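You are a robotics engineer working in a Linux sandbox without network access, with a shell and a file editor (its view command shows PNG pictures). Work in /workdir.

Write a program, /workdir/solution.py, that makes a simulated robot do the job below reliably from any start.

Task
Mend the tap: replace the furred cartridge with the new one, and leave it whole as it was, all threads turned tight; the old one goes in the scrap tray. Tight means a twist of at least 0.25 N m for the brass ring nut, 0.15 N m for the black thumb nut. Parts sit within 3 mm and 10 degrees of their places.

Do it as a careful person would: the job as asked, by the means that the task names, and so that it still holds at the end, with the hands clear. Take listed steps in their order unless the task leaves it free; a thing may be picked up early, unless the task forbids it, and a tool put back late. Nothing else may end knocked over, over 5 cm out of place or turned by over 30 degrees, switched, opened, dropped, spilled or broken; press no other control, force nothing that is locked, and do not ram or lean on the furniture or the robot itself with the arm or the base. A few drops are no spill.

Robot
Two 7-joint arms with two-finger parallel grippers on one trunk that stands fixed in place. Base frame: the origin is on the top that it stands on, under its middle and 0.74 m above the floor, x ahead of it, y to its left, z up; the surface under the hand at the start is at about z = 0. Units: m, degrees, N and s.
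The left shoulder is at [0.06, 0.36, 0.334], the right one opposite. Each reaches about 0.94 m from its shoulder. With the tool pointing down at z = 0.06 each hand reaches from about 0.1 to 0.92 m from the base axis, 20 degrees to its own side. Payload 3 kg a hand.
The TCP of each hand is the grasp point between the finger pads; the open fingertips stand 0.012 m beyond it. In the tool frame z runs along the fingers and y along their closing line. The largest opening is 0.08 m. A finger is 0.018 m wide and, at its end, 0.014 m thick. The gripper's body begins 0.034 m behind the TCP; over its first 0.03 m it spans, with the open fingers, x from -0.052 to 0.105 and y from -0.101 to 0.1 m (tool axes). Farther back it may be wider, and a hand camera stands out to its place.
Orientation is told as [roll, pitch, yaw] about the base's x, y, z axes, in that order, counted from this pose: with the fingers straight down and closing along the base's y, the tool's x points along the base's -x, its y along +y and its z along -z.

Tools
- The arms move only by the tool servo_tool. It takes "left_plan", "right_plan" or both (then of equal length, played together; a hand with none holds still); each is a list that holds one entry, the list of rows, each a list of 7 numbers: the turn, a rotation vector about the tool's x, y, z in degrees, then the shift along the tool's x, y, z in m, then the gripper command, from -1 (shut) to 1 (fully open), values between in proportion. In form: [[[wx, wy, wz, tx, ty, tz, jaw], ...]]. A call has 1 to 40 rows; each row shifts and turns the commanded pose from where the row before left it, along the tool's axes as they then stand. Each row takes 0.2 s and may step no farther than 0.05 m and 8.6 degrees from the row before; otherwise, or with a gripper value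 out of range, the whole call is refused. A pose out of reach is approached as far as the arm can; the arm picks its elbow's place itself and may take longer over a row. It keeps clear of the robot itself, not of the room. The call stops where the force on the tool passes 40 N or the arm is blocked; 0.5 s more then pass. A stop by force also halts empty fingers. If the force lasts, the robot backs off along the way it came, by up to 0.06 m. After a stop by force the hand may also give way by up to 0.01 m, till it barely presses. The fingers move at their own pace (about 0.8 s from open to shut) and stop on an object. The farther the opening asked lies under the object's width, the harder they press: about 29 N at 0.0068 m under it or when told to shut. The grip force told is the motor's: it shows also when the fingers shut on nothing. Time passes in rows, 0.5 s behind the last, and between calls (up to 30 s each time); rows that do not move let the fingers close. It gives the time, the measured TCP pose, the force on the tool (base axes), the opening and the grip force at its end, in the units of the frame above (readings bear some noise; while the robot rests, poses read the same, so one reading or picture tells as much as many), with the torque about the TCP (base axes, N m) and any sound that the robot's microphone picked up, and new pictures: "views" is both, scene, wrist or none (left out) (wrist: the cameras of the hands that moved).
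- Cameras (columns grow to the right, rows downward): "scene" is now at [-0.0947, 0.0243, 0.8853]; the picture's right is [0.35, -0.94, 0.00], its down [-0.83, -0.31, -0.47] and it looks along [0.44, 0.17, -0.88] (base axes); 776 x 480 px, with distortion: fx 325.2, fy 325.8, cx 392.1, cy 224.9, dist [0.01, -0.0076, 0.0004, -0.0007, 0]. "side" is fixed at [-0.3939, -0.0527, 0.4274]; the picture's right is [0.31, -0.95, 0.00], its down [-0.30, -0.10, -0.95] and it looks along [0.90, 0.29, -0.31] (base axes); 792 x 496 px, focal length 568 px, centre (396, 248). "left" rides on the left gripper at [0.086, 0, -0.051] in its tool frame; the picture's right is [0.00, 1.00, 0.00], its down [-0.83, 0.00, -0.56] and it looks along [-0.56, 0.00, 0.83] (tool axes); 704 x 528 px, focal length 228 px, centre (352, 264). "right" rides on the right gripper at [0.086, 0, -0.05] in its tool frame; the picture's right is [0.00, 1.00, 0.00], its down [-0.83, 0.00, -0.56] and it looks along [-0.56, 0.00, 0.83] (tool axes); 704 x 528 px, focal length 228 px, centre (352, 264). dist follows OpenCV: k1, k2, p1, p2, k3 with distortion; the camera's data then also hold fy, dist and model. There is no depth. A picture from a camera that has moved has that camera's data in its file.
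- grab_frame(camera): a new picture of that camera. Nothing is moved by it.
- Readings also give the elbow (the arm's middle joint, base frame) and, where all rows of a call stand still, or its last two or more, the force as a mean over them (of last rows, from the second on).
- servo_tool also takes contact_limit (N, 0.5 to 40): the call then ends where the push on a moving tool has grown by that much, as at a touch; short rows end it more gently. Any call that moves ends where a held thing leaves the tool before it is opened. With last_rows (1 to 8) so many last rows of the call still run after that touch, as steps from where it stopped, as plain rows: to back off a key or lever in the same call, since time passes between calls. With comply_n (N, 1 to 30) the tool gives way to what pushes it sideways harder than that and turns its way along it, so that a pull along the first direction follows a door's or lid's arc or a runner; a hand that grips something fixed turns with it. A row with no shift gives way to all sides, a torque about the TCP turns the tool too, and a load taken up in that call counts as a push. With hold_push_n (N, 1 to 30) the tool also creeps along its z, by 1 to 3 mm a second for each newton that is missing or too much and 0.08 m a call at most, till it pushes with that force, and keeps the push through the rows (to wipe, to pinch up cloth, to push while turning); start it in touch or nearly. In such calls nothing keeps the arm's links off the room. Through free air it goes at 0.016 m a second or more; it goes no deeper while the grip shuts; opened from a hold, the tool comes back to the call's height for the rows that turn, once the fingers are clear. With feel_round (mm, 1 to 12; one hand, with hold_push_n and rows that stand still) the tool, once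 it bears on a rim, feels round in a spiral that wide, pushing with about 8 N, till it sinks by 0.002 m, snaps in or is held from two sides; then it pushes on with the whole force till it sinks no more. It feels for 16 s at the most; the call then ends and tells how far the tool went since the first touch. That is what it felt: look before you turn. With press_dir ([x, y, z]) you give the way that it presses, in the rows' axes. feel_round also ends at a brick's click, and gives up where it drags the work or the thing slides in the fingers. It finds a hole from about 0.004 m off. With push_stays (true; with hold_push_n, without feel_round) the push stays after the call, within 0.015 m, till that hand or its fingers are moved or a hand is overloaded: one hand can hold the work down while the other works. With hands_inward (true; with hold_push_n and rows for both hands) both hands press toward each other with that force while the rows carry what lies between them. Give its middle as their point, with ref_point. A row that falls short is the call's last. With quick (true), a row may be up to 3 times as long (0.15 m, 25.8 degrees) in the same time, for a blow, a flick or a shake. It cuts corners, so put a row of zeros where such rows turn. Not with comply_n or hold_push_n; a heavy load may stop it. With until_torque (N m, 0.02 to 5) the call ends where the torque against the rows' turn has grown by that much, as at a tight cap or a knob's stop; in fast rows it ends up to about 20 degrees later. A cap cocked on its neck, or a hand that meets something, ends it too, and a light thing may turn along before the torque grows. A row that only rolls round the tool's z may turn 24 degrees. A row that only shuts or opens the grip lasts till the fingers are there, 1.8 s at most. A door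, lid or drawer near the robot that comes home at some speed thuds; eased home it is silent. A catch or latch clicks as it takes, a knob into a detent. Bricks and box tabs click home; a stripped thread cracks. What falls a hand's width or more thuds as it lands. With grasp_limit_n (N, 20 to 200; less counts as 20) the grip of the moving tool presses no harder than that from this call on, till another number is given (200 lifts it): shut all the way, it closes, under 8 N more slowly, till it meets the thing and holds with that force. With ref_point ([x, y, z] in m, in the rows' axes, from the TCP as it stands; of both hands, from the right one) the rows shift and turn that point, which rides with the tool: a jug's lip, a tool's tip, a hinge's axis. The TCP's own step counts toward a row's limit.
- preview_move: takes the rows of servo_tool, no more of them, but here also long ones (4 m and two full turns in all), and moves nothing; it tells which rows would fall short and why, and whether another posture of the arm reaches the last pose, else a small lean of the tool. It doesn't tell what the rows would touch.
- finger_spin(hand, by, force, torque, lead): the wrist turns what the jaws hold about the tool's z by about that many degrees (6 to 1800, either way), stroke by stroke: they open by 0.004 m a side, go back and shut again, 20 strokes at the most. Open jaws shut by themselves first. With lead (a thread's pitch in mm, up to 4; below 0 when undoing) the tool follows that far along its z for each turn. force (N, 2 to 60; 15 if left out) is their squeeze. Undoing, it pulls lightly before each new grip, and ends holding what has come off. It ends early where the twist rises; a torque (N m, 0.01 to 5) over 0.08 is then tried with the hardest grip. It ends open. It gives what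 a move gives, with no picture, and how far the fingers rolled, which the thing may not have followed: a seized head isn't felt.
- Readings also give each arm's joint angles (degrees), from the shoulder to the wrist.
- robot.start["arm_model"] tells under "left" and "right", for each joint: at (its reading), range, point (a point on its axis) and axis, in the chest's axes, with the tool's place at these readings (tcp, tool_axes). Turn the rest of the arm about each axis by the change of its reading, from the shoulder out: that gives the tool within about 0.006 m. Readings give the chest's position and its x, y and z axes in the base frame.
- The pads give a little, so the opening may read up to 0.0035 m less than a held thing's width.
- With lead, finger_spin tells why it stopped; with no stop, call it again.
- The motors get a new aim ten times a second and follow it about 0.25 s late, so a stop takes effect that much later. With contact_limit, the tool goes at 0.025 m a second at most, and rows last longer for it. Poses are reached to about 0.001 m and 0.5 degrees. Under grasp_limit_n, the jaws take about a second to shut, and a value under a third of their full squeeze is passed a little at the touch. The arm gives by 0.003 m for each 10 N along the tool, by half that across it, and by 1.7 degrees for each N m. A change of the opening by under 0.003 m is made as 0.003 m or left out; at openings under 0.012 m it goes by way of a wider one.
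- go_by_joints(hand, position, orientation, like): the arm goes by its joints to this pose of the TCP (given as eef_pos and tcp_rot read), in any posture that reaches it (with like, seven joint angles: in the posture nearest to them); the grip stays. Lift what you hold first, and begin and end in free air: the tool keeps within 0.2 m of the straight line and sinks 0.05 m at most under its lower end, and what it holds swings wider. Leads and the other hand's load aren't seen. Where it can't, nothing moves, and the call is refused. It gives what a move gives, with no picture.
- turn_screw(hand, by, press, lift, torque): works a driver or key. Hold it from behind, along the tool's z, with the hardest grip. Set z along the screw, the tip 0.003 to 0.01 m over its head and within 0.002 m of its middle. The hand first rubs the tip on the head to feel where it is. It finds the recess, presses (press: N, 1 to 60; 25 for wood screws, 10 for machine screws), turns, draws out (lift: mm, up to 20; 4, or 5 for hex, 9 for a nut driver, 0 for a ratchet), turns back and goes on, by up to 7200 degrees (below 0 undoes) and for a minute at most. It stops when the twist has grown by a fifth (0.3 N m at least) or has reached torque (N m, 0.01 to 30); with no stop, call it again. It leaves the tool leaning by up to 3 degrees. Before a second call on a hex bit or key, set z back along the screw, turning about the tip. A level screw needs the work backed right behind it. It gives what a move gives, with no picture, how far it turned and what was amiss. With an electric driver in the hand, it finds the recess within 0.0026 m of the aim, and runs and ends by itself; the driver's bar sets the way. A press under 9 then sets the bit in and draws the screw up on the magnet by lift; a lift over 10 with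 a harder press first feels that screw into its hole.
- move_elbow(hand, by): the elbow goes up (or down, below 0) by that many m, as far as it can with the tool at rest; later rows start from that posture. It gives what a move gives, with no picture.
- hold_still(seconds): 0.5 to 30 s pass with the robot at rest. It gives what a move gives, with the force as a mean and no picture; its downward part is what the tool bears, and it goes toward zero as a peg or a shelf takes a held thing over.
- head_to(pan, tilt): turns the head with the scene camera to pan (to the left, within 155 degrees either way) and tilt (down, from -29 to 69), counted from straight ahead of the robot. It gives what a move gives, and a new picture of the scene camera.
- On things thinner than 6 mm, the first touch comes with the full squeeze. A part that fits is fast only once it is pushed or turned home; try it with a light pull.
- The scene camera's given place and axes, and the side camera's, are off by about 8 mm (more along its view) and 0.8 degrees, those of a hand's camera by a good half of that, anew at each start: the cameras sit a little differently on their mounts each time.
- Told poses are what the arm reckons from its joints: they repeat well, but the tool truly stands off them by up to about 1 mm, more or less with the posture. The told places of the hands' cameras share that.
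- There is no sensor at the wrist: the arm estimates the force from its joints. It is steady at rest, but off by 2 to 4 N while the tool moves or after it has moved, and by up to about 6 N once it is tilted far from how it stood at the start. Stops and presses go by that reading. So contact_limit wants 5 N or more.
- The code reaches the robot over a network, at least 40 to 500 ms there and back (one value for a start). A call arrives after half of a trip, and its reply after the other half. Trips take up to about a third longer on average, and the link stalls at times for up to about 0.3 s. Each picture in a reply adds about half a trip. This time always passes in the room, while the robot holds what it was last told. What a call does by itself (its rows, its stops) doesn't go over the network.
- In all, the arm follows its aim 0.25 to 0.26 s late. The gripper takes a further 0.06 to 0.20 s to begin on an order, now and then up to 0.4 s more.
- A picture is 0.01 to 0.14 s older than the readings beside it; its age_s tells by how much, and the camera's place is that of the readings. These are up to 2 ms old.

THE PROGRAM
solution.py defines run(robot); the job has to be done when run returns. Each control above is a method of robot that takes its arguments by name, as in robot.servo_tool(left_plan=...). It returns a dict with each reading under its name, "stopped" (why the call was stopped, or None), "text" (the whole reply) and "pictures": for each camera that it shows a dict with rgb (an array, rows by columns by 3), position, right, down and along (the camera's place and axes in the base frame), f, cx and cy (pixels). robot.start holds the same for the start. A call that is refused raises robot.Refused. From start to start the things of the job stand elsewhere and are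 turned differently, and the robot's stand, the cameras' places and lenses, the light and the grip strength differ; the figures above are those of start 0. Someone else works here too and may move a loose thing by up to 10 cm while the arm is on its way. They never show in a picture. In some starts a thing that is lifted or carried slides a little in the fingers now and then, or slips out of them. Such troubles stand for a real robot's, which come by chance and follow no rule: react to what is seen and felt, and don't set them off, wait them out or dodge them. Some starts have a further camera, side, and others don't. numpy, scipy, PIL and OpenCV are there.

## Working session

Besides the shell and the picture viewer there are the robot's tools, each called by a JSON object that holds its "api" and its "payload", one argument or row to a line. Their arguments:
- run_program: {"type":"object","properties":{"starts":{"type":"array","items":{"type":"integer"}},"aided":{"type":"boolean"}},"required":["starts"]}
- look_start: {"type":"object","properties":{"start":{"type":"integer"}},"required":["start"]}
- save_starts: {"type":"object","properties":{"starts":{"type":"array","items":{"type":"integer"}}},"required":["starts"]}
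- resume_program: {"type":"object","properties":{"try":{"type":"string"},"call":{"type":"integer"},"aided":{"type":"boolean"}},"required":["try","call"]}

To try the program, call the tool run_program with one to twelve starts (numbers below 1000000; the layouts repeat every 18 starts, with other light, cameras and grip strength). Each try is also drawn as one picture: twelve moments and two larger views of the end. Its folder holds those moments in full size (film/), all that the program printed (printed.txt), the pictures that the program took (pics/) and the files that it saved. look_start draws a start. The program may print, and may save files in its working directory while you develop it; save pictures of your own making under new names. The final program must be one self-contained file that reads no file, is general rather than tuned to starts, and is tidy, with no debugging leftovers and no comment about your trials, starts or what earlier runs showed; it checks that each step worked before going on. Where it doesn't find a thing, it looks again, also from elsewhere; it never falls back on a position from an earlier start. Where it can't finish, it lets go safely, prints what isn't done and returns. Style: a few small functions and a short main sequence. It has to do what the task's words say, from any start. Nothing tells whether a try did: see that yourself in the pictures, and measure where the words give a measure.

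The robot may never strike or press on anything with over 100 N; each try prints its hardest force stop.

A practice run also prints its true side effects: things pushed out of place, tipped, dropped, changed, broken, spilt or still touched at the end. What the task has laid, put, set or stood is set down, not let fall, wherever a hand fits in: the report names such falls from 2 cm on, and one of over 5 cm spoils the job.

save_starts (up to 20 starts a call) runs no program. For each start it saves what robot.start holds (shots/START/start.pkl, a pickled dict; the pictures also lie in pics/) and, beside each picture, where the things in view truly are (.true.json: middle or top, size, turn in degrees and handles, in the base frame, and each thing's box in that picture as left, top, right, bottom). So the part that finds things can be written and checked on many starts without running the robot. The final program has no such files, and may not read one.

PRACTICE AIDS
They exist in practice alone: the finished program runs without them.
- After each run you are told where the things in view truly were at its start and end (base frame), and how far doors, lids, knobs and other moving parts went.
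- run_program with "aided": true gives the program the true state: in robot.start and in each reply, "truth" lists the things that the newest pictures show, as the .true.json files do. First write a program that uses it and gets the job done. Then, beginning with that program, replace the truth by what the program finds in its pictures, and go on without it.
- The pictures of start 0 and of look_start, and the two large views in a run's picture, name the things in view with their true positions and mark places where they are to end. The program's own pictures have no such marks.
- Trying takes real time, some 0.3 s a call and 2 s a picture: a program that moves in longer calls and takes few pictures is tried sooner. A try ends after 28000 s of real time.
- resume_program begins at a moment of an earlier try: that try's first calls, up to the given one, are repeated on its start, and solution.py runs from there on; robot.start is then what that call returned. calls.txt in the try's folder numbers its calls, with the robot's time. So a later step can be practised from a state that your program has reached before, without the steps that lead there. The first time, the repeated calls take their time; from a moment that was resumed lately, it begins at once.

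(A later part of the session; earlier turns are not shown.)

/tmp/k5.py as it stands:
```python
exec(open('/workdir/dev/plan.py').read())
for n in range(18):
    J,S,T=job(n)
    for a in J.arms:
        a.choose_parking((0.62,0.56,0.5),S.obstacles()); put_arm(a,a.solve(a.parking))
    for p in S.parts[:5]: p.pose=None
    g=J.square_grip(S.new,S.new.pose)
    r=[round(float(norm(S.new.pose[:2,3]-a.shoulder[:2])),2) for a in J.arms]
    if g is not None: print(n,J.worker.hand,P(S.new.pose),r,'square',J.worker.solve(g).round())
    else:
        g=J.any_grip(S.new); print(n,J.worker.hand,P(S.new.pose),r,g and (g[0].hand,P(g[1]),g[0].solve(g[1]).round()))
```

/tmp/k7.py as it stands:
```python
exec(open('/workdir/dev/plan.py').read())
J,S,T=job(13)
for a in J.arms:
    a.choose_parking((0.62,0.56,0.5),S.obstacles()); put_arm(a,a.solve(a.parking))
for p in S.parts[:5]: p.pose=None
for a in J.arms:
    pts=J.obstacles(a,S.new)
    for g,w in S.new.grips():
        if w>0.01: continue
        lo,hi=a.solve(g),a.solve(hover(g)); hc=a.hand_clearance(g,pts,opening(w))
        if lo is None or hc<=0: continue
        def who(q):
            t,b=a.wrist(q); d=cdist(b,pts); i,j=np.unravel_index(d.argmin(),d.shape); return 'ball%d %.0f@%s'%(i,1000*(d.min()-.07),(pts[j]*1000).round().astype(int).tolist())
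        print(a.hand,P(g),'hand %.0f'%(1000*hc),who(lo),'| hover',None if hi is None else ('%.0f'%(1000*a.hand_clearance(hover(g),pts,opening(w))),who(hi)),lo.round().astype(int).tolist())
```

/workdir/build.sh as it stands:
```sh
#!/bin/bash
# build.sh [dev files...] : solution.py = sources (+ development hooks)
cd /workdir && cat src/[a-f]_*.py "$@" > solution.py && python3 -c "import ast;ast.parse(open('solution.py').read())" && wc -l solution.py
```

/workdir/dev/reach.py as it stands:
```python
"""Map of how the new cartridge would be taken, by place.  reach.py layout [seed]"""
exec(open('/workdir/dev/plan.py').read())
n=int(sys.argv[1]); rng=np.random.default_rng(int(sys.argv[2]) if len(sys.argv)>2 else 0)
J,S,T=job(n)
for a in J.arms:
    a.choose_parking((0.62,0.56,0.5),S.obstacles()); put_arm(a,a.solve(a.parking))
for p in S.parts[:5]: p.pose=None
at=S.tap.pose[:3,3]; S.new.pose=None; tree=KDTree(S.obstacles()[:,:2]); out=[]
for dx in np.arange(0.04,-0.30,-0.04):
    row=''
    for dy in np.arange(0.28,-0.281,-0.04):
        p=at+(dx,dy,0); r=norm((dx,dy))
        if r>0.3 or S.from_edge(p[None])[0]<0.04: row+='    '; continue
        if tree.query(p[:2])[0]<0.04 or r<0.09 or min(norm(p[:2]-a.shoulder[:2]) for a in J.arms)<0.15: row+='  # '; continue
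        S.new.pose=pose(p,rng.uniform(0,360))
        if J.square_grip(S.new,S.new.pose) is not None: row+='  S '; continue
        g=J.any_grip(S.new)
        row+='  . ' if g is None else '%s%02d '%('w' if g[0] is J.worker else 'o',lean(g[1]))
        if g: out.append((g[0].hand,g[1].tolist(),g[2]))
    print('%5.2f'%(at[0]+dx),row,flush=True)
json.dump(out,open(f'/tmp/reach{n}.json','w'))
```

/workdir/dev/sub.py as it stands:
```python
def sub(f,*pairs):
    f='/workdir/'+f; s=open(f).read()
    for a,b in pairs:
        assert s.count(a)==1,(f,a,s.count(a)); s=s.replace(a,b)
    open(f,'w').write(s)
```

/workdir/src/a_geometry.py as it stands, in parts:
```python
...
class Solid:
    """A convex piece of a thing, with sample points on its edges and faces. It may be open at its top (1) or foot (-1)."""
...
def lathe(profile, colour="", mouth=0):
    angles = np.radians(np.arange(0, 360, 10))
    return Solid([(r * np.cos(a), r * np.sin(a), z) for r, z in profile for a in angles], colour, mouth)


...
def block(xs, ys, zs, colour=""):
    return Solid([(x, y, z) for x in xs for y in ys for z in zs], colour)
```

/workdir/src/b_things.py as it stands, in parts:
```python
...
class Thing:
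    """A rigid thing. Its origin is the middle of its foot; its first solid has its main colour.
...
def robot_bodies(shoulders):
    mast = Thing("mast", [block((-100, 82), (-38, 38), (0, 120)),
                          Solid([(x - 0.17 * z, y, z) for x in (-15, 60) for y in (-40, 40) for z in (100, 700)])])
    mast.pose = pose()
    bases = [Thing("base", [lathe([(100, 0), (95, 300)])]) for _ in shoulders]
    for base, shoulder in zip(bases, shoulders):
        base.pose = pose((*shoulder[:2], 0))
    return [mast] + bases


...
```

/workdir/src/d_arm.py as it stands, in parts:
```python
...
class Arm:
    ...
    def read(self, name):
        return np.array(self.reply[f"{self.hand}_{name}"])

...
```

View /tmp/a.png

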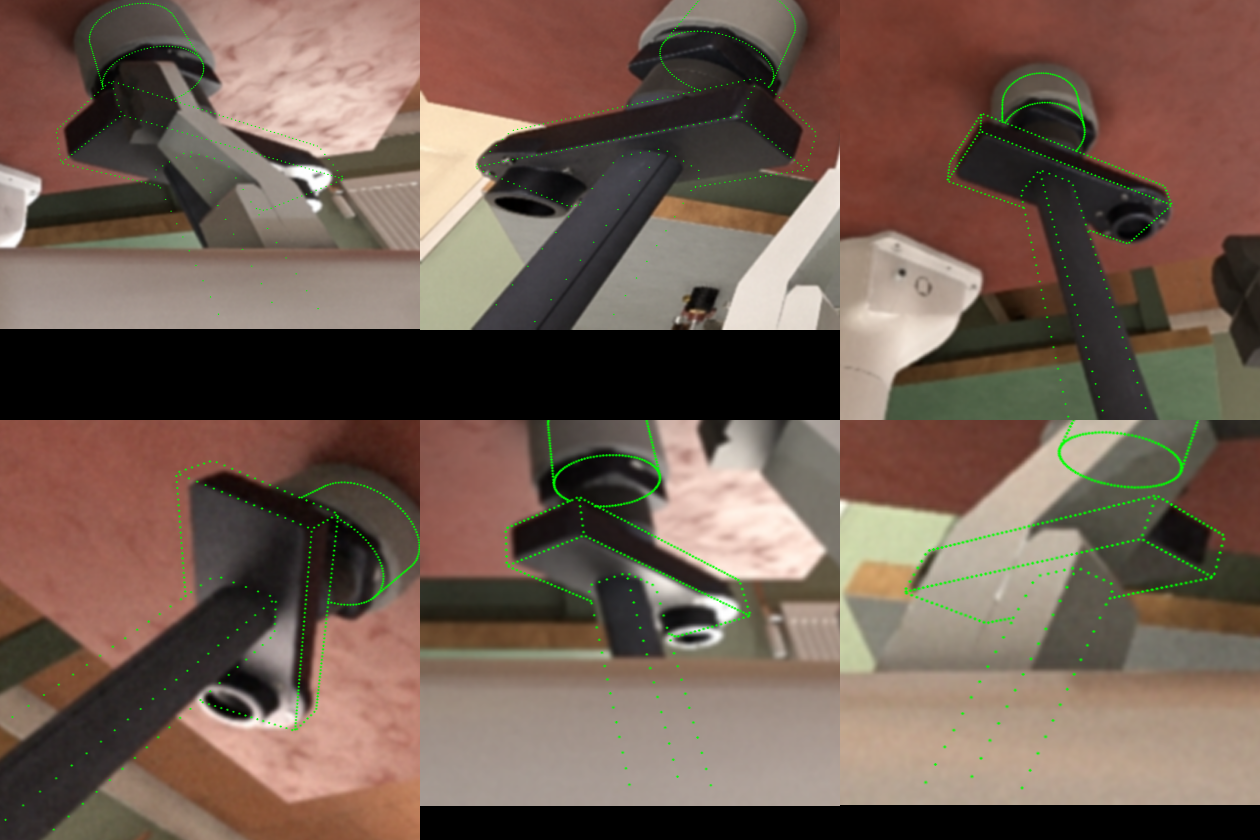

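```bash
cd /workdir; python3 - <<'EOF'
exec(open('/workdir/dev/sub.py').read())
sub('src/b_things.py',
('''    mast = Thing("mast", [block((-100, 82), (-38, 38), (0, 120)),
                          Solid([(x - 0.17 * z, y, z) for x in (-15, 60) for y in (-40, 40) for z in (100, 700)])])
''','''    poles = [Solid([(20 + x - 0.17 * z, y, z) for x in (-half, half) for y in (-half, half) for z in heights])
             for half, heights in ((15, (110, 320)), (40, (320, 700)))]
    mast = Thing("mast", [lathe([(50, 0), (50, 60)]), block((-100, 76), (-30, 30), (60, 110))] + poles)
'''))
EOF
python3 /tmp/k7.py | grep "^right" ; (python3 /tmp/k5.py > /tmp/k5.txt & python3 dev/reach.py 13 > /tmp/r13.txt; wait); cat /tmp/k5.txt | grep -v square; cat /tmp/r13.txt
```

```text
right (83 -162 64 y-21 t140) hand 10 ball1 29@[-28, -15, 247] | hover ('0', 'ball1 2@[-68, -40, 335]') [102, 0, 0, 173, -51, 44, -9]
right (83 -162 64 y-21 t135) hand 7 ball1 28@[-28, -15, 223] | hover ('0', 'ball2 18@[-67, -40, 349]') [105, 3, 0, 170, -49, 49, -7]
right (83 -162 64 y-21 t130) hand 6 ball1 30@[-28, -15, 207] | hover ('0', 'ball2 14@[-68, -40, 335]') [109, 7, 0, 168, -47, 54, -5]
right (83 -162 64 y159 t140) hand 10 ball1 29@[-28, -15, 247] | hover None [102, 0, 0, 173, -51, 44, -188]
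right (83 -162 64 y159 t135) hand 7 ball1 28@[-28, -15, 223] | hover ('0', 'ball2 18@[-67, -40, 349]') [105, 3, 0, 170, -49, 49, -187]
right (83 -162 64 y159 t130) hand 6 ball1 30@[-28, -15, 207] | hover ('0', 'ball2 14@[-68, -40, 335]') [109, 7, 0, 168, -47, 54, -185]
right (83 -162 64 y69 t150) hand 24 ball0 42@[76, -30, 110] | hover ('24', 'ball0 57@[6, -40, 320]') [81, -1, 0, 171, 9, 40, -177]
right (83 -162 64 y69 t145) hand 25 ball0 32@[76, -30, 110] | hover ('22', 'ball2 63@[1, -40, 349]') [80, 2, 0, 168, 9, 45, -177]
right (83 -162 64 y69 t140) hand 23 ball0 23@[76, -30, 110] | hover ('22', 'ball2 70@[1, -40, 349]') [79, 5, 0, 164, 8, 50, -178]
right (83 -162 64 y69 t135) hand 15 ball0 14@[76, -30, 110] | hover ('22', 'ball2 77@[3, -12, 335]') [79, 8, 0, 161, 8, 56, -178]
right (83 -162 64 y69 t130) hand 6 ball0 6@[76, -30, 110] | hover ('22', 'ball3 81@[-12, -40, 422]') [78, 12, 0, 157, 8, 61, -178]
right (83 -162 64 y69 t125) hand 1 ball0 -1@[76, -30, 110] | hover ('22', 'ball0 78@[76, 30, 110]') [78, 15, 0, 154, 8, 66, -178]
right (83 -162 64 y-111 t150) hand 27 ball0 42@[76, -30, 110] | hover ('24', 'ball0 57@[6, -40, 320]') [81, -1, 0, 171, 9, 40, 3]
right (83 -162 64 y-111 t145) hand 29 ball0 32@[76, -30, 110] | hover ('22', 'ball2 63@[1, -40, 349]') [80, 2, 0, 168, 9, 45, 3]
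right (83 -162 64 y-111 t140) hand 23 ball0 23@[76, -30, 110] | hover ('22', 'ball2 70@[1, -40, 349]') [79, 5, 0, 164, 8, 50, 2]
right (83 -162 64 y-111 t135) hand 15 ball0 14@[76, -30, 110] | hover ('22', 'ball2 77@[3, -12, 335]') [79, 8, 0, 161, 8, 56, 2]
right (83 -162 64 y-111 t130) hand 6 ball0 6@[76, -30, 110] | hover ('22', 'ball3 81@[-12, -40, 422]') [78, 12, 0, 157, 8, 61, 2]
right (83 -162 64 y-111 t125) hand 1 ball0 -1@[76, -30, 110] | hover ('22', 'ball0 78@[76, 30, 110]') [78, 15, 0, 154, 8, 66, 2]
5 left (203 254 0 y-47 t0) [0.18, 0.63] ('left', '(203 254 64 y133 t135)', array([ 40.,   7.,   0., 164.,  -6.,  54.,  -1.]))
7 left (304 491 0 y7 t0) [0.28, 0.89] ('left', '(304 491 64 y-173 t160)', array([-27.,   3.,   0., 165., -13.,  32.,  -8.]))
8 right (265 -91 0 y12 t0) [0.49, 0.34] ('right', '(265 -91 64 y-78 t170)', array([ 52.,   6.,   0., 161., -23.,  20., -28.]))
10 right (221 -265 0 y-53 t0) [0.65, 0.19] ('right', '(221 -265 64 y-143 t150)', array([ 32.,  -2.,   0., 173.,  -4.,  39.,  -1.]))
12 left (434 149 0 y-156 t0) [0.43, 0.63] ('left', '(434 149 64 y114 t170)', array([ 30.,  16.,   0., 144., -12.,  28., -25.]))
13 right (83 -162 0 y69 t0) [0.52, 0.2] ('right', '(83 -162 64 y-111 t140)', array([ 79.,   5.,   0., 164.,   8.,  50.,   2.]))
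15 right (150 -80 0 y14 t0) [0.45, 0.29] ('right', '(150 -80 64 y-76 t165)', array([ 73.,   3.,   0., 165., -18.,  26., -14.]))
16 left (340 377 0 y54 t0) [0.28, 0.79] ('left', '(340 377 64 y144 t160)', array([ -1.,   3.,   0., 165., -24.,  31., -14.]))
 0.36   #   #   #   #   #   #   #   #   #   # w09 w10 w09   S   S 
 0.32   #   #   #   #   S   #   #   #   #   # w29 w25 w25 w19 w19 
 0.28   #   #   #   S   S   #   #   #   #   # w54 w35 w35 w29 w29 
 0.24   #   S   S   S   S   S   #   #   # o25 w40 w50 w39 w39 w35 
 0.20       S   S   S   S w14 w30 w40 o29 w39   #   #   # w50     
 0.16       S   S   S   S w20 w29 w39 w50   #   #   #   #   #     
 0.12         w29 w45 w55 w29 w29 w45   #   #   #   #   #         
 0.08               #   .   . w35 w39   #   #   #   #             
 0.04                       . w45   .   #   #                     
```

```bash
cd /workdir; sed -i 's/for half, heights in ((15, (110, 320))/for half, heights in ((11, (110, 320))/' src/b_things.py; (python3 dev/sim.py 13 13 > /tmp/s1.txt 2>&1 & python3 dev/sim.py 15 15 > /tmp/s2.txt 2>&1; wait); cat /tmp/s1.txt /tmp/s2.txt | cut -c1-300; grep "= any_grip new" /tmp/sim/1[35]/log.txt; ./build.sh dev/hook.py dev/droptest.py
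```

```text
13 OK t 497 cpu 68 events 0
15 OK t 487 cpu 71 events 0
/tmp/sim/13/log.txt:  222     = any_grip new cartridge@(82.6 -162.5 0.0 y68 t0) [right (82.6 -162.5 64.0 y-112 t140) 0.009] share 0.74  cpu 0.4
/tmp/sim/15/log.txt:  224     = any_grip new cartridge@(149.6 -79.5 0.0 y14 t0) [right (149.6 -79.5 64.0 y-76 t165) 0.009] share 0.74  cpu 0.3
1570 solution.py
```

{"api": "run_program", "payload": {
  "starts": [15,16,0,3,7,136,137,139],
  "aided": true
}}

```text
start 15: the program ran to its end; ended at 379 s after 237 calls; force stops 0; side effects: none; picture: runs/025_start15/film.png
truly, at the start (base frame, m): cartridge middle [0.15, -0.081, 0.04], turned 14.0 degrees; mixer lever middle [0.34, -0.212, 0.139], turned -45.0 degrees; chrome cover middle [0.318, -0.191, 0.112], turned -45.0 degrees; black thumb nut middle [0.318, -0.191, 0.158], turned -45.0 degrees; mixer scrap top [0.495, -0.382, 0.004], turned -45.0 degrees; leaflet middle [0.625, -0.032, 0.133], turned -35.0 degrees; scrap tray middle [0.495, -0.382, 0.015], turned -45.0 degrees
truly, at the end (base frame, m): cartridge middle [0.15, -0.081, 0.04], turned 14.0 degrees; mixer lever middle [0.34, -0.212, 0.139], turned -45.0 degrees; chrome cover middle [0.318, -0.191, 0.112], turned -45.0 degrees; black thumb nut middle [0.318, -0.191, 0.158], turned -45.0 degrees; mixer scrap top [0.495, -0.382, 0.004], turned -45.0 degrees; scrap tray middle [0.495, -0.382, 0.015], turned -45.0 degrees; leaflet middle [0.625, -0.032, 0.133], turned -35.0 degrees
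171, -16, 35, -7] every row is in reach
217 PROBE right (178.2 -156.0 64.0 y-86 t155) [64, 0, 0, 169, -22, 35, -9] every row is in reach
221 PROBE right (213.2 -121.0 64.0 y156 t160) [57, 2, 0, 168, 56, 24, 27] every row is in reach
223 PROBE right (213.2 -86.0 63.0 y-161 t180) [61, 4, 0, 170, 0, 6, 42] every row is in reach
229 PROBE right (248.2 -86.0 63.0 y-21 t180) [56, 6, 0, 167, 0, 7, -103] every row is in reach
232 PROBE right (213.2 -51.0 63.0 y-61 t180) [64, 7, 0, 165, 0, 8, -56] every row is in reach
236 PROBE right (143.2 -16.0 64.0 y-142 t160) [74, 11, 0, 152, 20, 35, 17] every row is in reach
241 PROBE right (143.2 19.0 63.0 y40 t180) [78, 11, 0, 157, 0, 12, -142] every row is in reach
247 PROBE right (178.2 54.0 63.0 y-134 t180) [74, 15, 0, 150, 0, 15, 29] every row is in reach
284 PROBE left (213.2 -331.0 64.0 y-7 t160) [74, 53, 0, 77, 21, 60, -126] every row is in reach
298 PROBE left (283.2 -331.0 64.0 y171 t175) [71, 53, 0, 78, 6, 52, 59] every row is in reach
301 PROBE left (248.2 -261.0 64.0 y-170 t170) [72, 40, 0, 102, 15, 41, 69] every row is in reach
316 PROBE left (143.2 -226.0 64.0 y41 t155) [81, 31, 0, 120, 57, 25, -110] every row is in reach
318 PROBE left (178.2 -226.0 64.0 y60 t160) [80, 31, 0, 122, 49, 17, -85] every row is in reach
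321 PROBE left (178.2 -191.0 64.0 y37 t170) [78, 28, 0, 125, 23, 24, -86] every row is in reach
332 ROLL [ 22.4 -38.8  12.1 166.9   9.6  51.7  75.9] None
334 ROLL [  4.5 -43.4  31.8 166.1  26.1  55.5 113.3] None
336 ROLL [-33.9 -82.3  64.  160.6  62.7  90.9 119.1] None
337 ROLL [-33.8 -82.2  63.9 160.6  62.6  90.9 119.1] None
338 ROLL [-33.8 -82.2  63.9 160.6  62.6  90.9 119.1] None
339 ROLL [-33.8 -82.2  63.9 160.6  62.6  90.9 119.1] None
340 ROLL [-33.8 -82.2  63.9 160.6  62.6  90.9 119.1] None
343 RECOVERED [-35.4 -82.6  58.2 157.7  57.5  94.4 119. ] [ 0.3182 -0.1915  0.2855]
347 BACK [ 32.7 -38.1   0.5 166.9   0.4  51.3  32.7]
350 ROLL [ 41.6 -38.6  -9.6 166.9  -7.5  51.5 -11.1] None
352 ROLL [ 51.5 -40.1 -20.5 166.5 -16.3  53.  -54.5] None
355 ROLL [ 61.3 -43.  -31.2 165.9 -25.2  55.4 -97.9] None
358 ROLL [  70.8  -47.5  -41.   165.   -34.    59.4 -140.9] None
360 ROLL [  79.3  -53.8  -49.4  164.   -42.3   64.9 -184. ] None
363 ROLL [ 108.7  -98.7  -65.5  159.2  -69.9  106.8 -208.7] None
364 ROLL [ 109.1  -98.5  -65.5  159.2  -69.8  106.7 -208.7] None
368 RECOVERED [ 111.3  -96.1  -59.3  156.2  -63.8  107.8 -208.3] [ 0.3168 -0.189   0.2855]
375 BACK [ 33.5 -38.1  -0.4 166.9  -0.3  51.3  33.2]

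start 16: the program ran to its end; ended at 460 s after 216 calls; force stops 0; side effects: none; picture: runs/025_start16/film.png
truly, at the start (base frame, m): cartridge middle [0.341, 0.376, 0.04], turned 54.0 degrees; mixer lever middle [0.318, 0.19, 0.139], turned -135.0 degrees; chrome cover middle [0.339, 0.212, 0.112], turned -135.0 degrees; black thumb nut middle [0.339, 0.212, 0.158], turned -135.0 degrees; mixer scrap top [0.148, 0.035, 0.004], turned -135.0 degrees; leaflet middle [0.539, 0.08, 0.133], turned -148.0 degrees
truly, at the end (base frame, m): cartridge middle [0.341, 0.376, 0.04], turned 54.0 degrees; mixer lever middle [0.318, 0.19, 0.139], turned -135.0 degrees; chrome cover middle [0.339, 0.212, 0.112], turned -135.0 degrees; black thumb nut middle [0.339, 0.212, 0.158], turned -135.0 degrees; mixer scrap top [0.148, 0.035, 0.004], turned -135.0 degrees; leaflet middle [0.539, 0.08, 0.133], turned -148.0 degrees; scrap tray middle [0.148, 0.035, 0.015], turned -135.0 degrees
34, 4, 0, 164, -9, 46, -3] every row is in reach
233 PROBE left (269.3 492.0 64.0 y-129 t155) [-35, 2, 0, 166, 11, 37, 6] every row is in reach
236 PROBE left (304.3 492.0 64.0 y-143 t160) [-29, 3, 0, 164, 5, 33, 3] every row is in reach
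240 PROBE left (339.3 492.0 63.0 y123 t180) [-25, 4, 0, 171, 0, 6, -82] every row is in reach
246 PROBE left (374.3 492.0 63.0 y-86 t180) [-23, 6, 0, 166, 0, 8, 71] every row is in reach
295 PROBE right (94.3 142.0 64.0 y-38 t170) [88, 22, 0, 138, 30, 17, -83] every row is in reach
310 PROBE right (199.3 177.0 64.0 y-162 t165) [73, 30, 0, 118, 19, 42, 40] every row is in reach
324 PROBE right (164.3 212.0 64.0 y-76 t160) [84, 30, 0, 126, 53, 8, -71] every row is in reach
327 PROBE right (199.3 212.0 64.0 y-61 t165) [77, 30, 0, 124, 34, 18, -73] every row is in reach
330 PROBE right (164.3 247.0 64.0 y-76 t155) [85, 34, 0, 119, 66, 9, -83] every row is in reach
346 PROBE right (234.3 282.0 64.0 y145 t160) [72, 41, 0, 102, 34, 36, 80] every row is in reach
362 PROBE right (234.3 317.0 64.0 y4 t165) [73, 50, 0, 83, 17, 54, -123] every row is in reach
377 PROBE right (269.3 317.0 64.0 y-180 t170) [71, 50, 0, 83, 12, 51, 63] every row is in reach
393 PROBE right (234.3 352.0 64.0 y-7 t165) [73, 54, 0, 75, 18, 55, -111] every row is in reach
401 PROBE right (269.3 352.0 64.0 y-14 t170) [72, 55, 0, 74, 13, 53, -102] every row is in reach
411 ROLL [ 36.2 -36.7  -9.3 165.7  -6.9  51.  -17. ] None
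414 ROLL [ 46.4 -38.  -20.4 165.2 -15.7  52.3 -60.1] None
417 ROLL [  55.4  -40.7  -30.   164.8  -23.6   54.2 -104. ] None
420 ROLL [  64.9  -45.   -40.   164.1  -32.4   57.8 -147.3] None
423 ROLL [  73.8  -51.1  -48.9  163.1  -40.9   63.  -190.7] None
426 ROLL [ 105.1  -98.7  -65.9  158.1  -70.7  107.1 -208.8] None
427 ROLL [ 105.4  -98.6  -65.9  158.1  -70.6  107.  -209. ] None
431 RECOVERED [ 107.5  -96.2  -59.8  155.   -64.8  108.2 -208.5] [0.3381 0.209  0.286 ]
439 BACK [ 27.4 -36.3   0.5 165.8   0.3  50.5  27.6]
442 ROLL [ 17.3 -36.9  11.7 165.6   8.8  51.2  71.3] None
444 ROLL [  3.4 -39.9  26.9 165.1  21.   53.5 112. ] None
447 ROLL [-38.7 -78.6  63.9 159.9  61.9  87.6 118.6] None
448 ROLL [-38.7 -78.5  63.8 159.9  61.9  87.6 118.6] None
449 ROLL [-38.7 -78.5  63.8 159.9  61.9  87.6 118.6] None
450 ROLL [-38.7 -78.5  63.8 159.9  61.9  87.6 118.6] None
452 ROLL [-38.7 -78.5  63.8 159.9  61.9  87.6 118.6] None
456 RECOVERED [-40.  -79.4  58.4 157.1  57.1  91.5 118.7] [0.3391 0.2123 0.2849]
456 STUCK there is no free way for the hand

start 0: the simulator could not run this start; take another

start 3: the simulator could not run this start; take another

start 7: the program ran to its end; ended at 1249 s after 503 calls; force stops 1, the hardest at 40 N; side effects: none; picture: runs/025_start7/film.png
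truly, at the start (base frame, m): cartridge middle [0.304, 0.49, 0.04], turned 7.0 degrees; mixer lever middle [0.353, 0.226, 0.139], turned -135.0 degrees; chrome cover middle [0.375, 0.247, 0.112], turned -135.0 degrees; black thumb nut middle [0.375, 0.247, 0.158], turned -135.0 degrees; mixer scrap top [0.184, 0.071, 0.004], turned -135.0 degrees; leaflet middle [0.558, 0.044, 0.133], turned -153.0 degrees
truly, at the end (base frame, m): cartridge middle [0.493, 0.433, 0.04], turned -87.0 degrees; mixer lever middle [0.239, -0.034, 0.011], turned 69.0 degrees; brass ring nut middle [0.536, 0.204, 0.009], turned -141.0 degrees; chrome cover middle [0.337, 0.105, 0.014], turned 9.0 degrees; black thumb nut middle [0.64, 0.353, 0.009], turned 107.0 degrees; furred cartridge middle [0.374, 0.248, 0.118], turned -135.0 degrees; mixer scrap top [0.184, 0.071, 0.004], turned -135.0 degrees; leaflet middle [0.558, 0.044, 0.133], turned -153.0 degrees
0 LAYOUT 7
181 RELEASE (582.2 323.6 98.0 y-59 t72)
182 DROPPED new cartridge far
273 RIGHTED new cartridge@(522.5 382.6 0.0 y-31 t0) TRUE [0.522, 0.381, 0.04] z[0.0, 0.079] y-33.0 t0
440 RELEASE (629.5 281.1 133.7 y12 t134)
441 DROPPED black thumb nut head
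468 RIGHTED black thumb nut@(640.4 352.9 0.1 y-135 t0) TRUE [0.64, 0.353, 0.009] z[0.0, 0.017] y107.0 t0
494 RELEASE (448.3 307.6 127.0 y-15 t1)
495 DROPPED new cartridge near
580 RIGHTED new cartridge@(494.4 433.1 0.0 y-90 t0) TRUE [0.493, 0.433, 0.04] z[0.0, 0.079] y-87.0 t0
656 RELEASE (464.9 434.0 129.9 y-162 t85)
657 DROPPED mixer lever side
804 RIGHTED mixer lever@(228.0 -61.7 0.1 y69 t0) TRUE [0.239, -0.034, 0.011] z[0.0, 0.021] y69.0 t0
863 RELEASE (437.2 426.4 140.5 y2 t125)
864 DROPPED chrome cover head
966 RIGHTED chrome cover@(336.6 105.7 0.1 y-135 t0) TRUE [0.337, 0.105, 0.014] z[0.0, 0.028] y9.0 t0
1137 RELEASE (629.6 355.1 144.5 y65 t84)
1138 DROPPED brass ring nut far
1242 RIGHTED brass ring nut@(534.9 205.5 0.1 y-135 t0) TRUE [0.536, 0.204, 0.009] z[0.0, 0.017] y-141.0 t0

start 136: the program ran to its end; ended at 1038 s after 308 calls; force stops 1, the hardest at 40 N; side effects: none; picture: runs/025_start136/film.png
truly, at the start (base frame, m): cartridge middle [0.22, -0.266, 0.04], turned -53.0 degrees; mixer lever middle [0.34, -0.212, 0.139], turned -45.0 degrees; chrome cover middle [0.318, -0.191, 0.112], turned -45.0 degrees; black thumb nut middle [0.318, -0.191, 0.158], turned -45.0 degrees; mixer scrap top [0.495, -0.382, 0.004], turned -45.0 degrees; leaflet middle [0.592, -0.084, 0.133], turned -27.0 degrees; scrap tray middle [0.495, -0.382, 0.015], turned -45.0 degrees
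truly, at the end (base frame, m): cartridge middle [0.317, -0.192, 0.117], turned -45.0 degrees; mixer lever middle [0.34, -0.213, 0.139], turned -45.0 degrees; chrome cover middle [0.318, -0.191, 0.112], turned -35.0 degrees; black thumb nut middle [0.318, -0.191, 0.158], turned 116.0 degrees; mixer scrap top [0.495, -0.382, 0.004], turned -45.0 degrees; leaflet middle [0.592, -0.084, 0.133], turned -27.0 degrees; scrap tray middle [0.495, -0.382, 0.015], turned -45.0 degrees
0 LAYOUT None
1031 The tap is mended.

start 137: the program ran to its end; ended at 340 s after 123 calls; force stops 0; side effects: none; picture: runs/025_start137/film.png
truly, at the start (base frame, m): cartridge middle [0.511, 0.407, 0.04], turned 29.0 degrees; mixer lever middle [0.353, 0.226, 0.139], turned -135.0 degrees; chrome cover middle [0.375, 0.247, 0.112], turned -135.0 degrees; black thumb nut middle [0.375, 0.247, 0.158], turned -135.0 degrees; mixer scrap top [0.184, 0.071, 0.004], turned -135.0 degrees; leaflet middle [0.606, 0.057, 0.133], turned -140.0 degrees
truly, at the end (base frame, m): cartridge middle [0.511, 0.407, 0.04], turned 29.0 degrees; mixer lever middle [0.415, 0.384, 0.011], turned 35.0 degrees; chrome cover middle [0.375, 0.247, 0.112], turned -135.0 degrees; black thumb nut middle [0.427, 0.452, 0.009], turned 21.0 degrees; furred cartridge middle [0.374, 0.248, 0.117], turned -135.0 degrees; mixer scrap top [0.184, 0.071, 0.004], turned -135.0 degrees
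0 LAYOUT None
327 Stopped: there is no place for the mixer lever. Not done: take off the mixer lever, take off the chrome cover, take off the brass ring nut, scrap the furred cartridge, fit on the new cartridge, fit on the brass ring nut, fit on the chrome cover, fit on the mixer lever, fit on the black thumb nut.

start 139: the program ran to its end; ended at 1106 s after 351 calls; force stops 1, the hardest at 81 N; side effects: none; picture: runs/025_start139/film.png
truly, at the start (base frame, m): cartridge middle [0.084, -0.163, 0.04], turned 69.0 degrees; mixer lever middle [0.34, -0.212, 0.139], turned -45.0 degrees; chrome cover middle [0.318, -0.191, 0.112], turned -45.0 degrees; black thumb nut middle [0.318, -0.191, 0.158], turned -45.0 degrees; mixer scrap top [0.495, -0.382, 0.004], turned -45.0 degrees; leaflet middle [0.566, -0.01, 0.133], turned -61.0 degrees; scrap tray middle [0.495, -0.382, 0.015], turned -45.0 degrees
truly, at the end (base frame, m): cartridge middle [0.317, -0.192, 0.117], turned -46.0 degrees; mixer lever middle [0.34, -0.213, 0.139], turned -46.0 degrees; chrome cover middle [0.318, -0.191, 0.112], turned -36.0 degrees; black thumb nut middle [0.318, -0.191, 0.158], turned 114.0 degrees; furred cartridge middle [0.495, -0.382, 0.044], turned -90.0 degrees; mixer scrap top [0.495, -0.382, 0.004], turned -45.0 degrees; leaflet middle [0.566, -0.01, 0.133], turned -61.0 degrees; scrap tray middle [0.495, -0.382, 0.015], turned -45.0 degrees
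0 LAYOUT None
612 Trying again: the brass ring nut slipped.
863 Trying again: the mixer lever slipped.
1100 The tap is mended.
```

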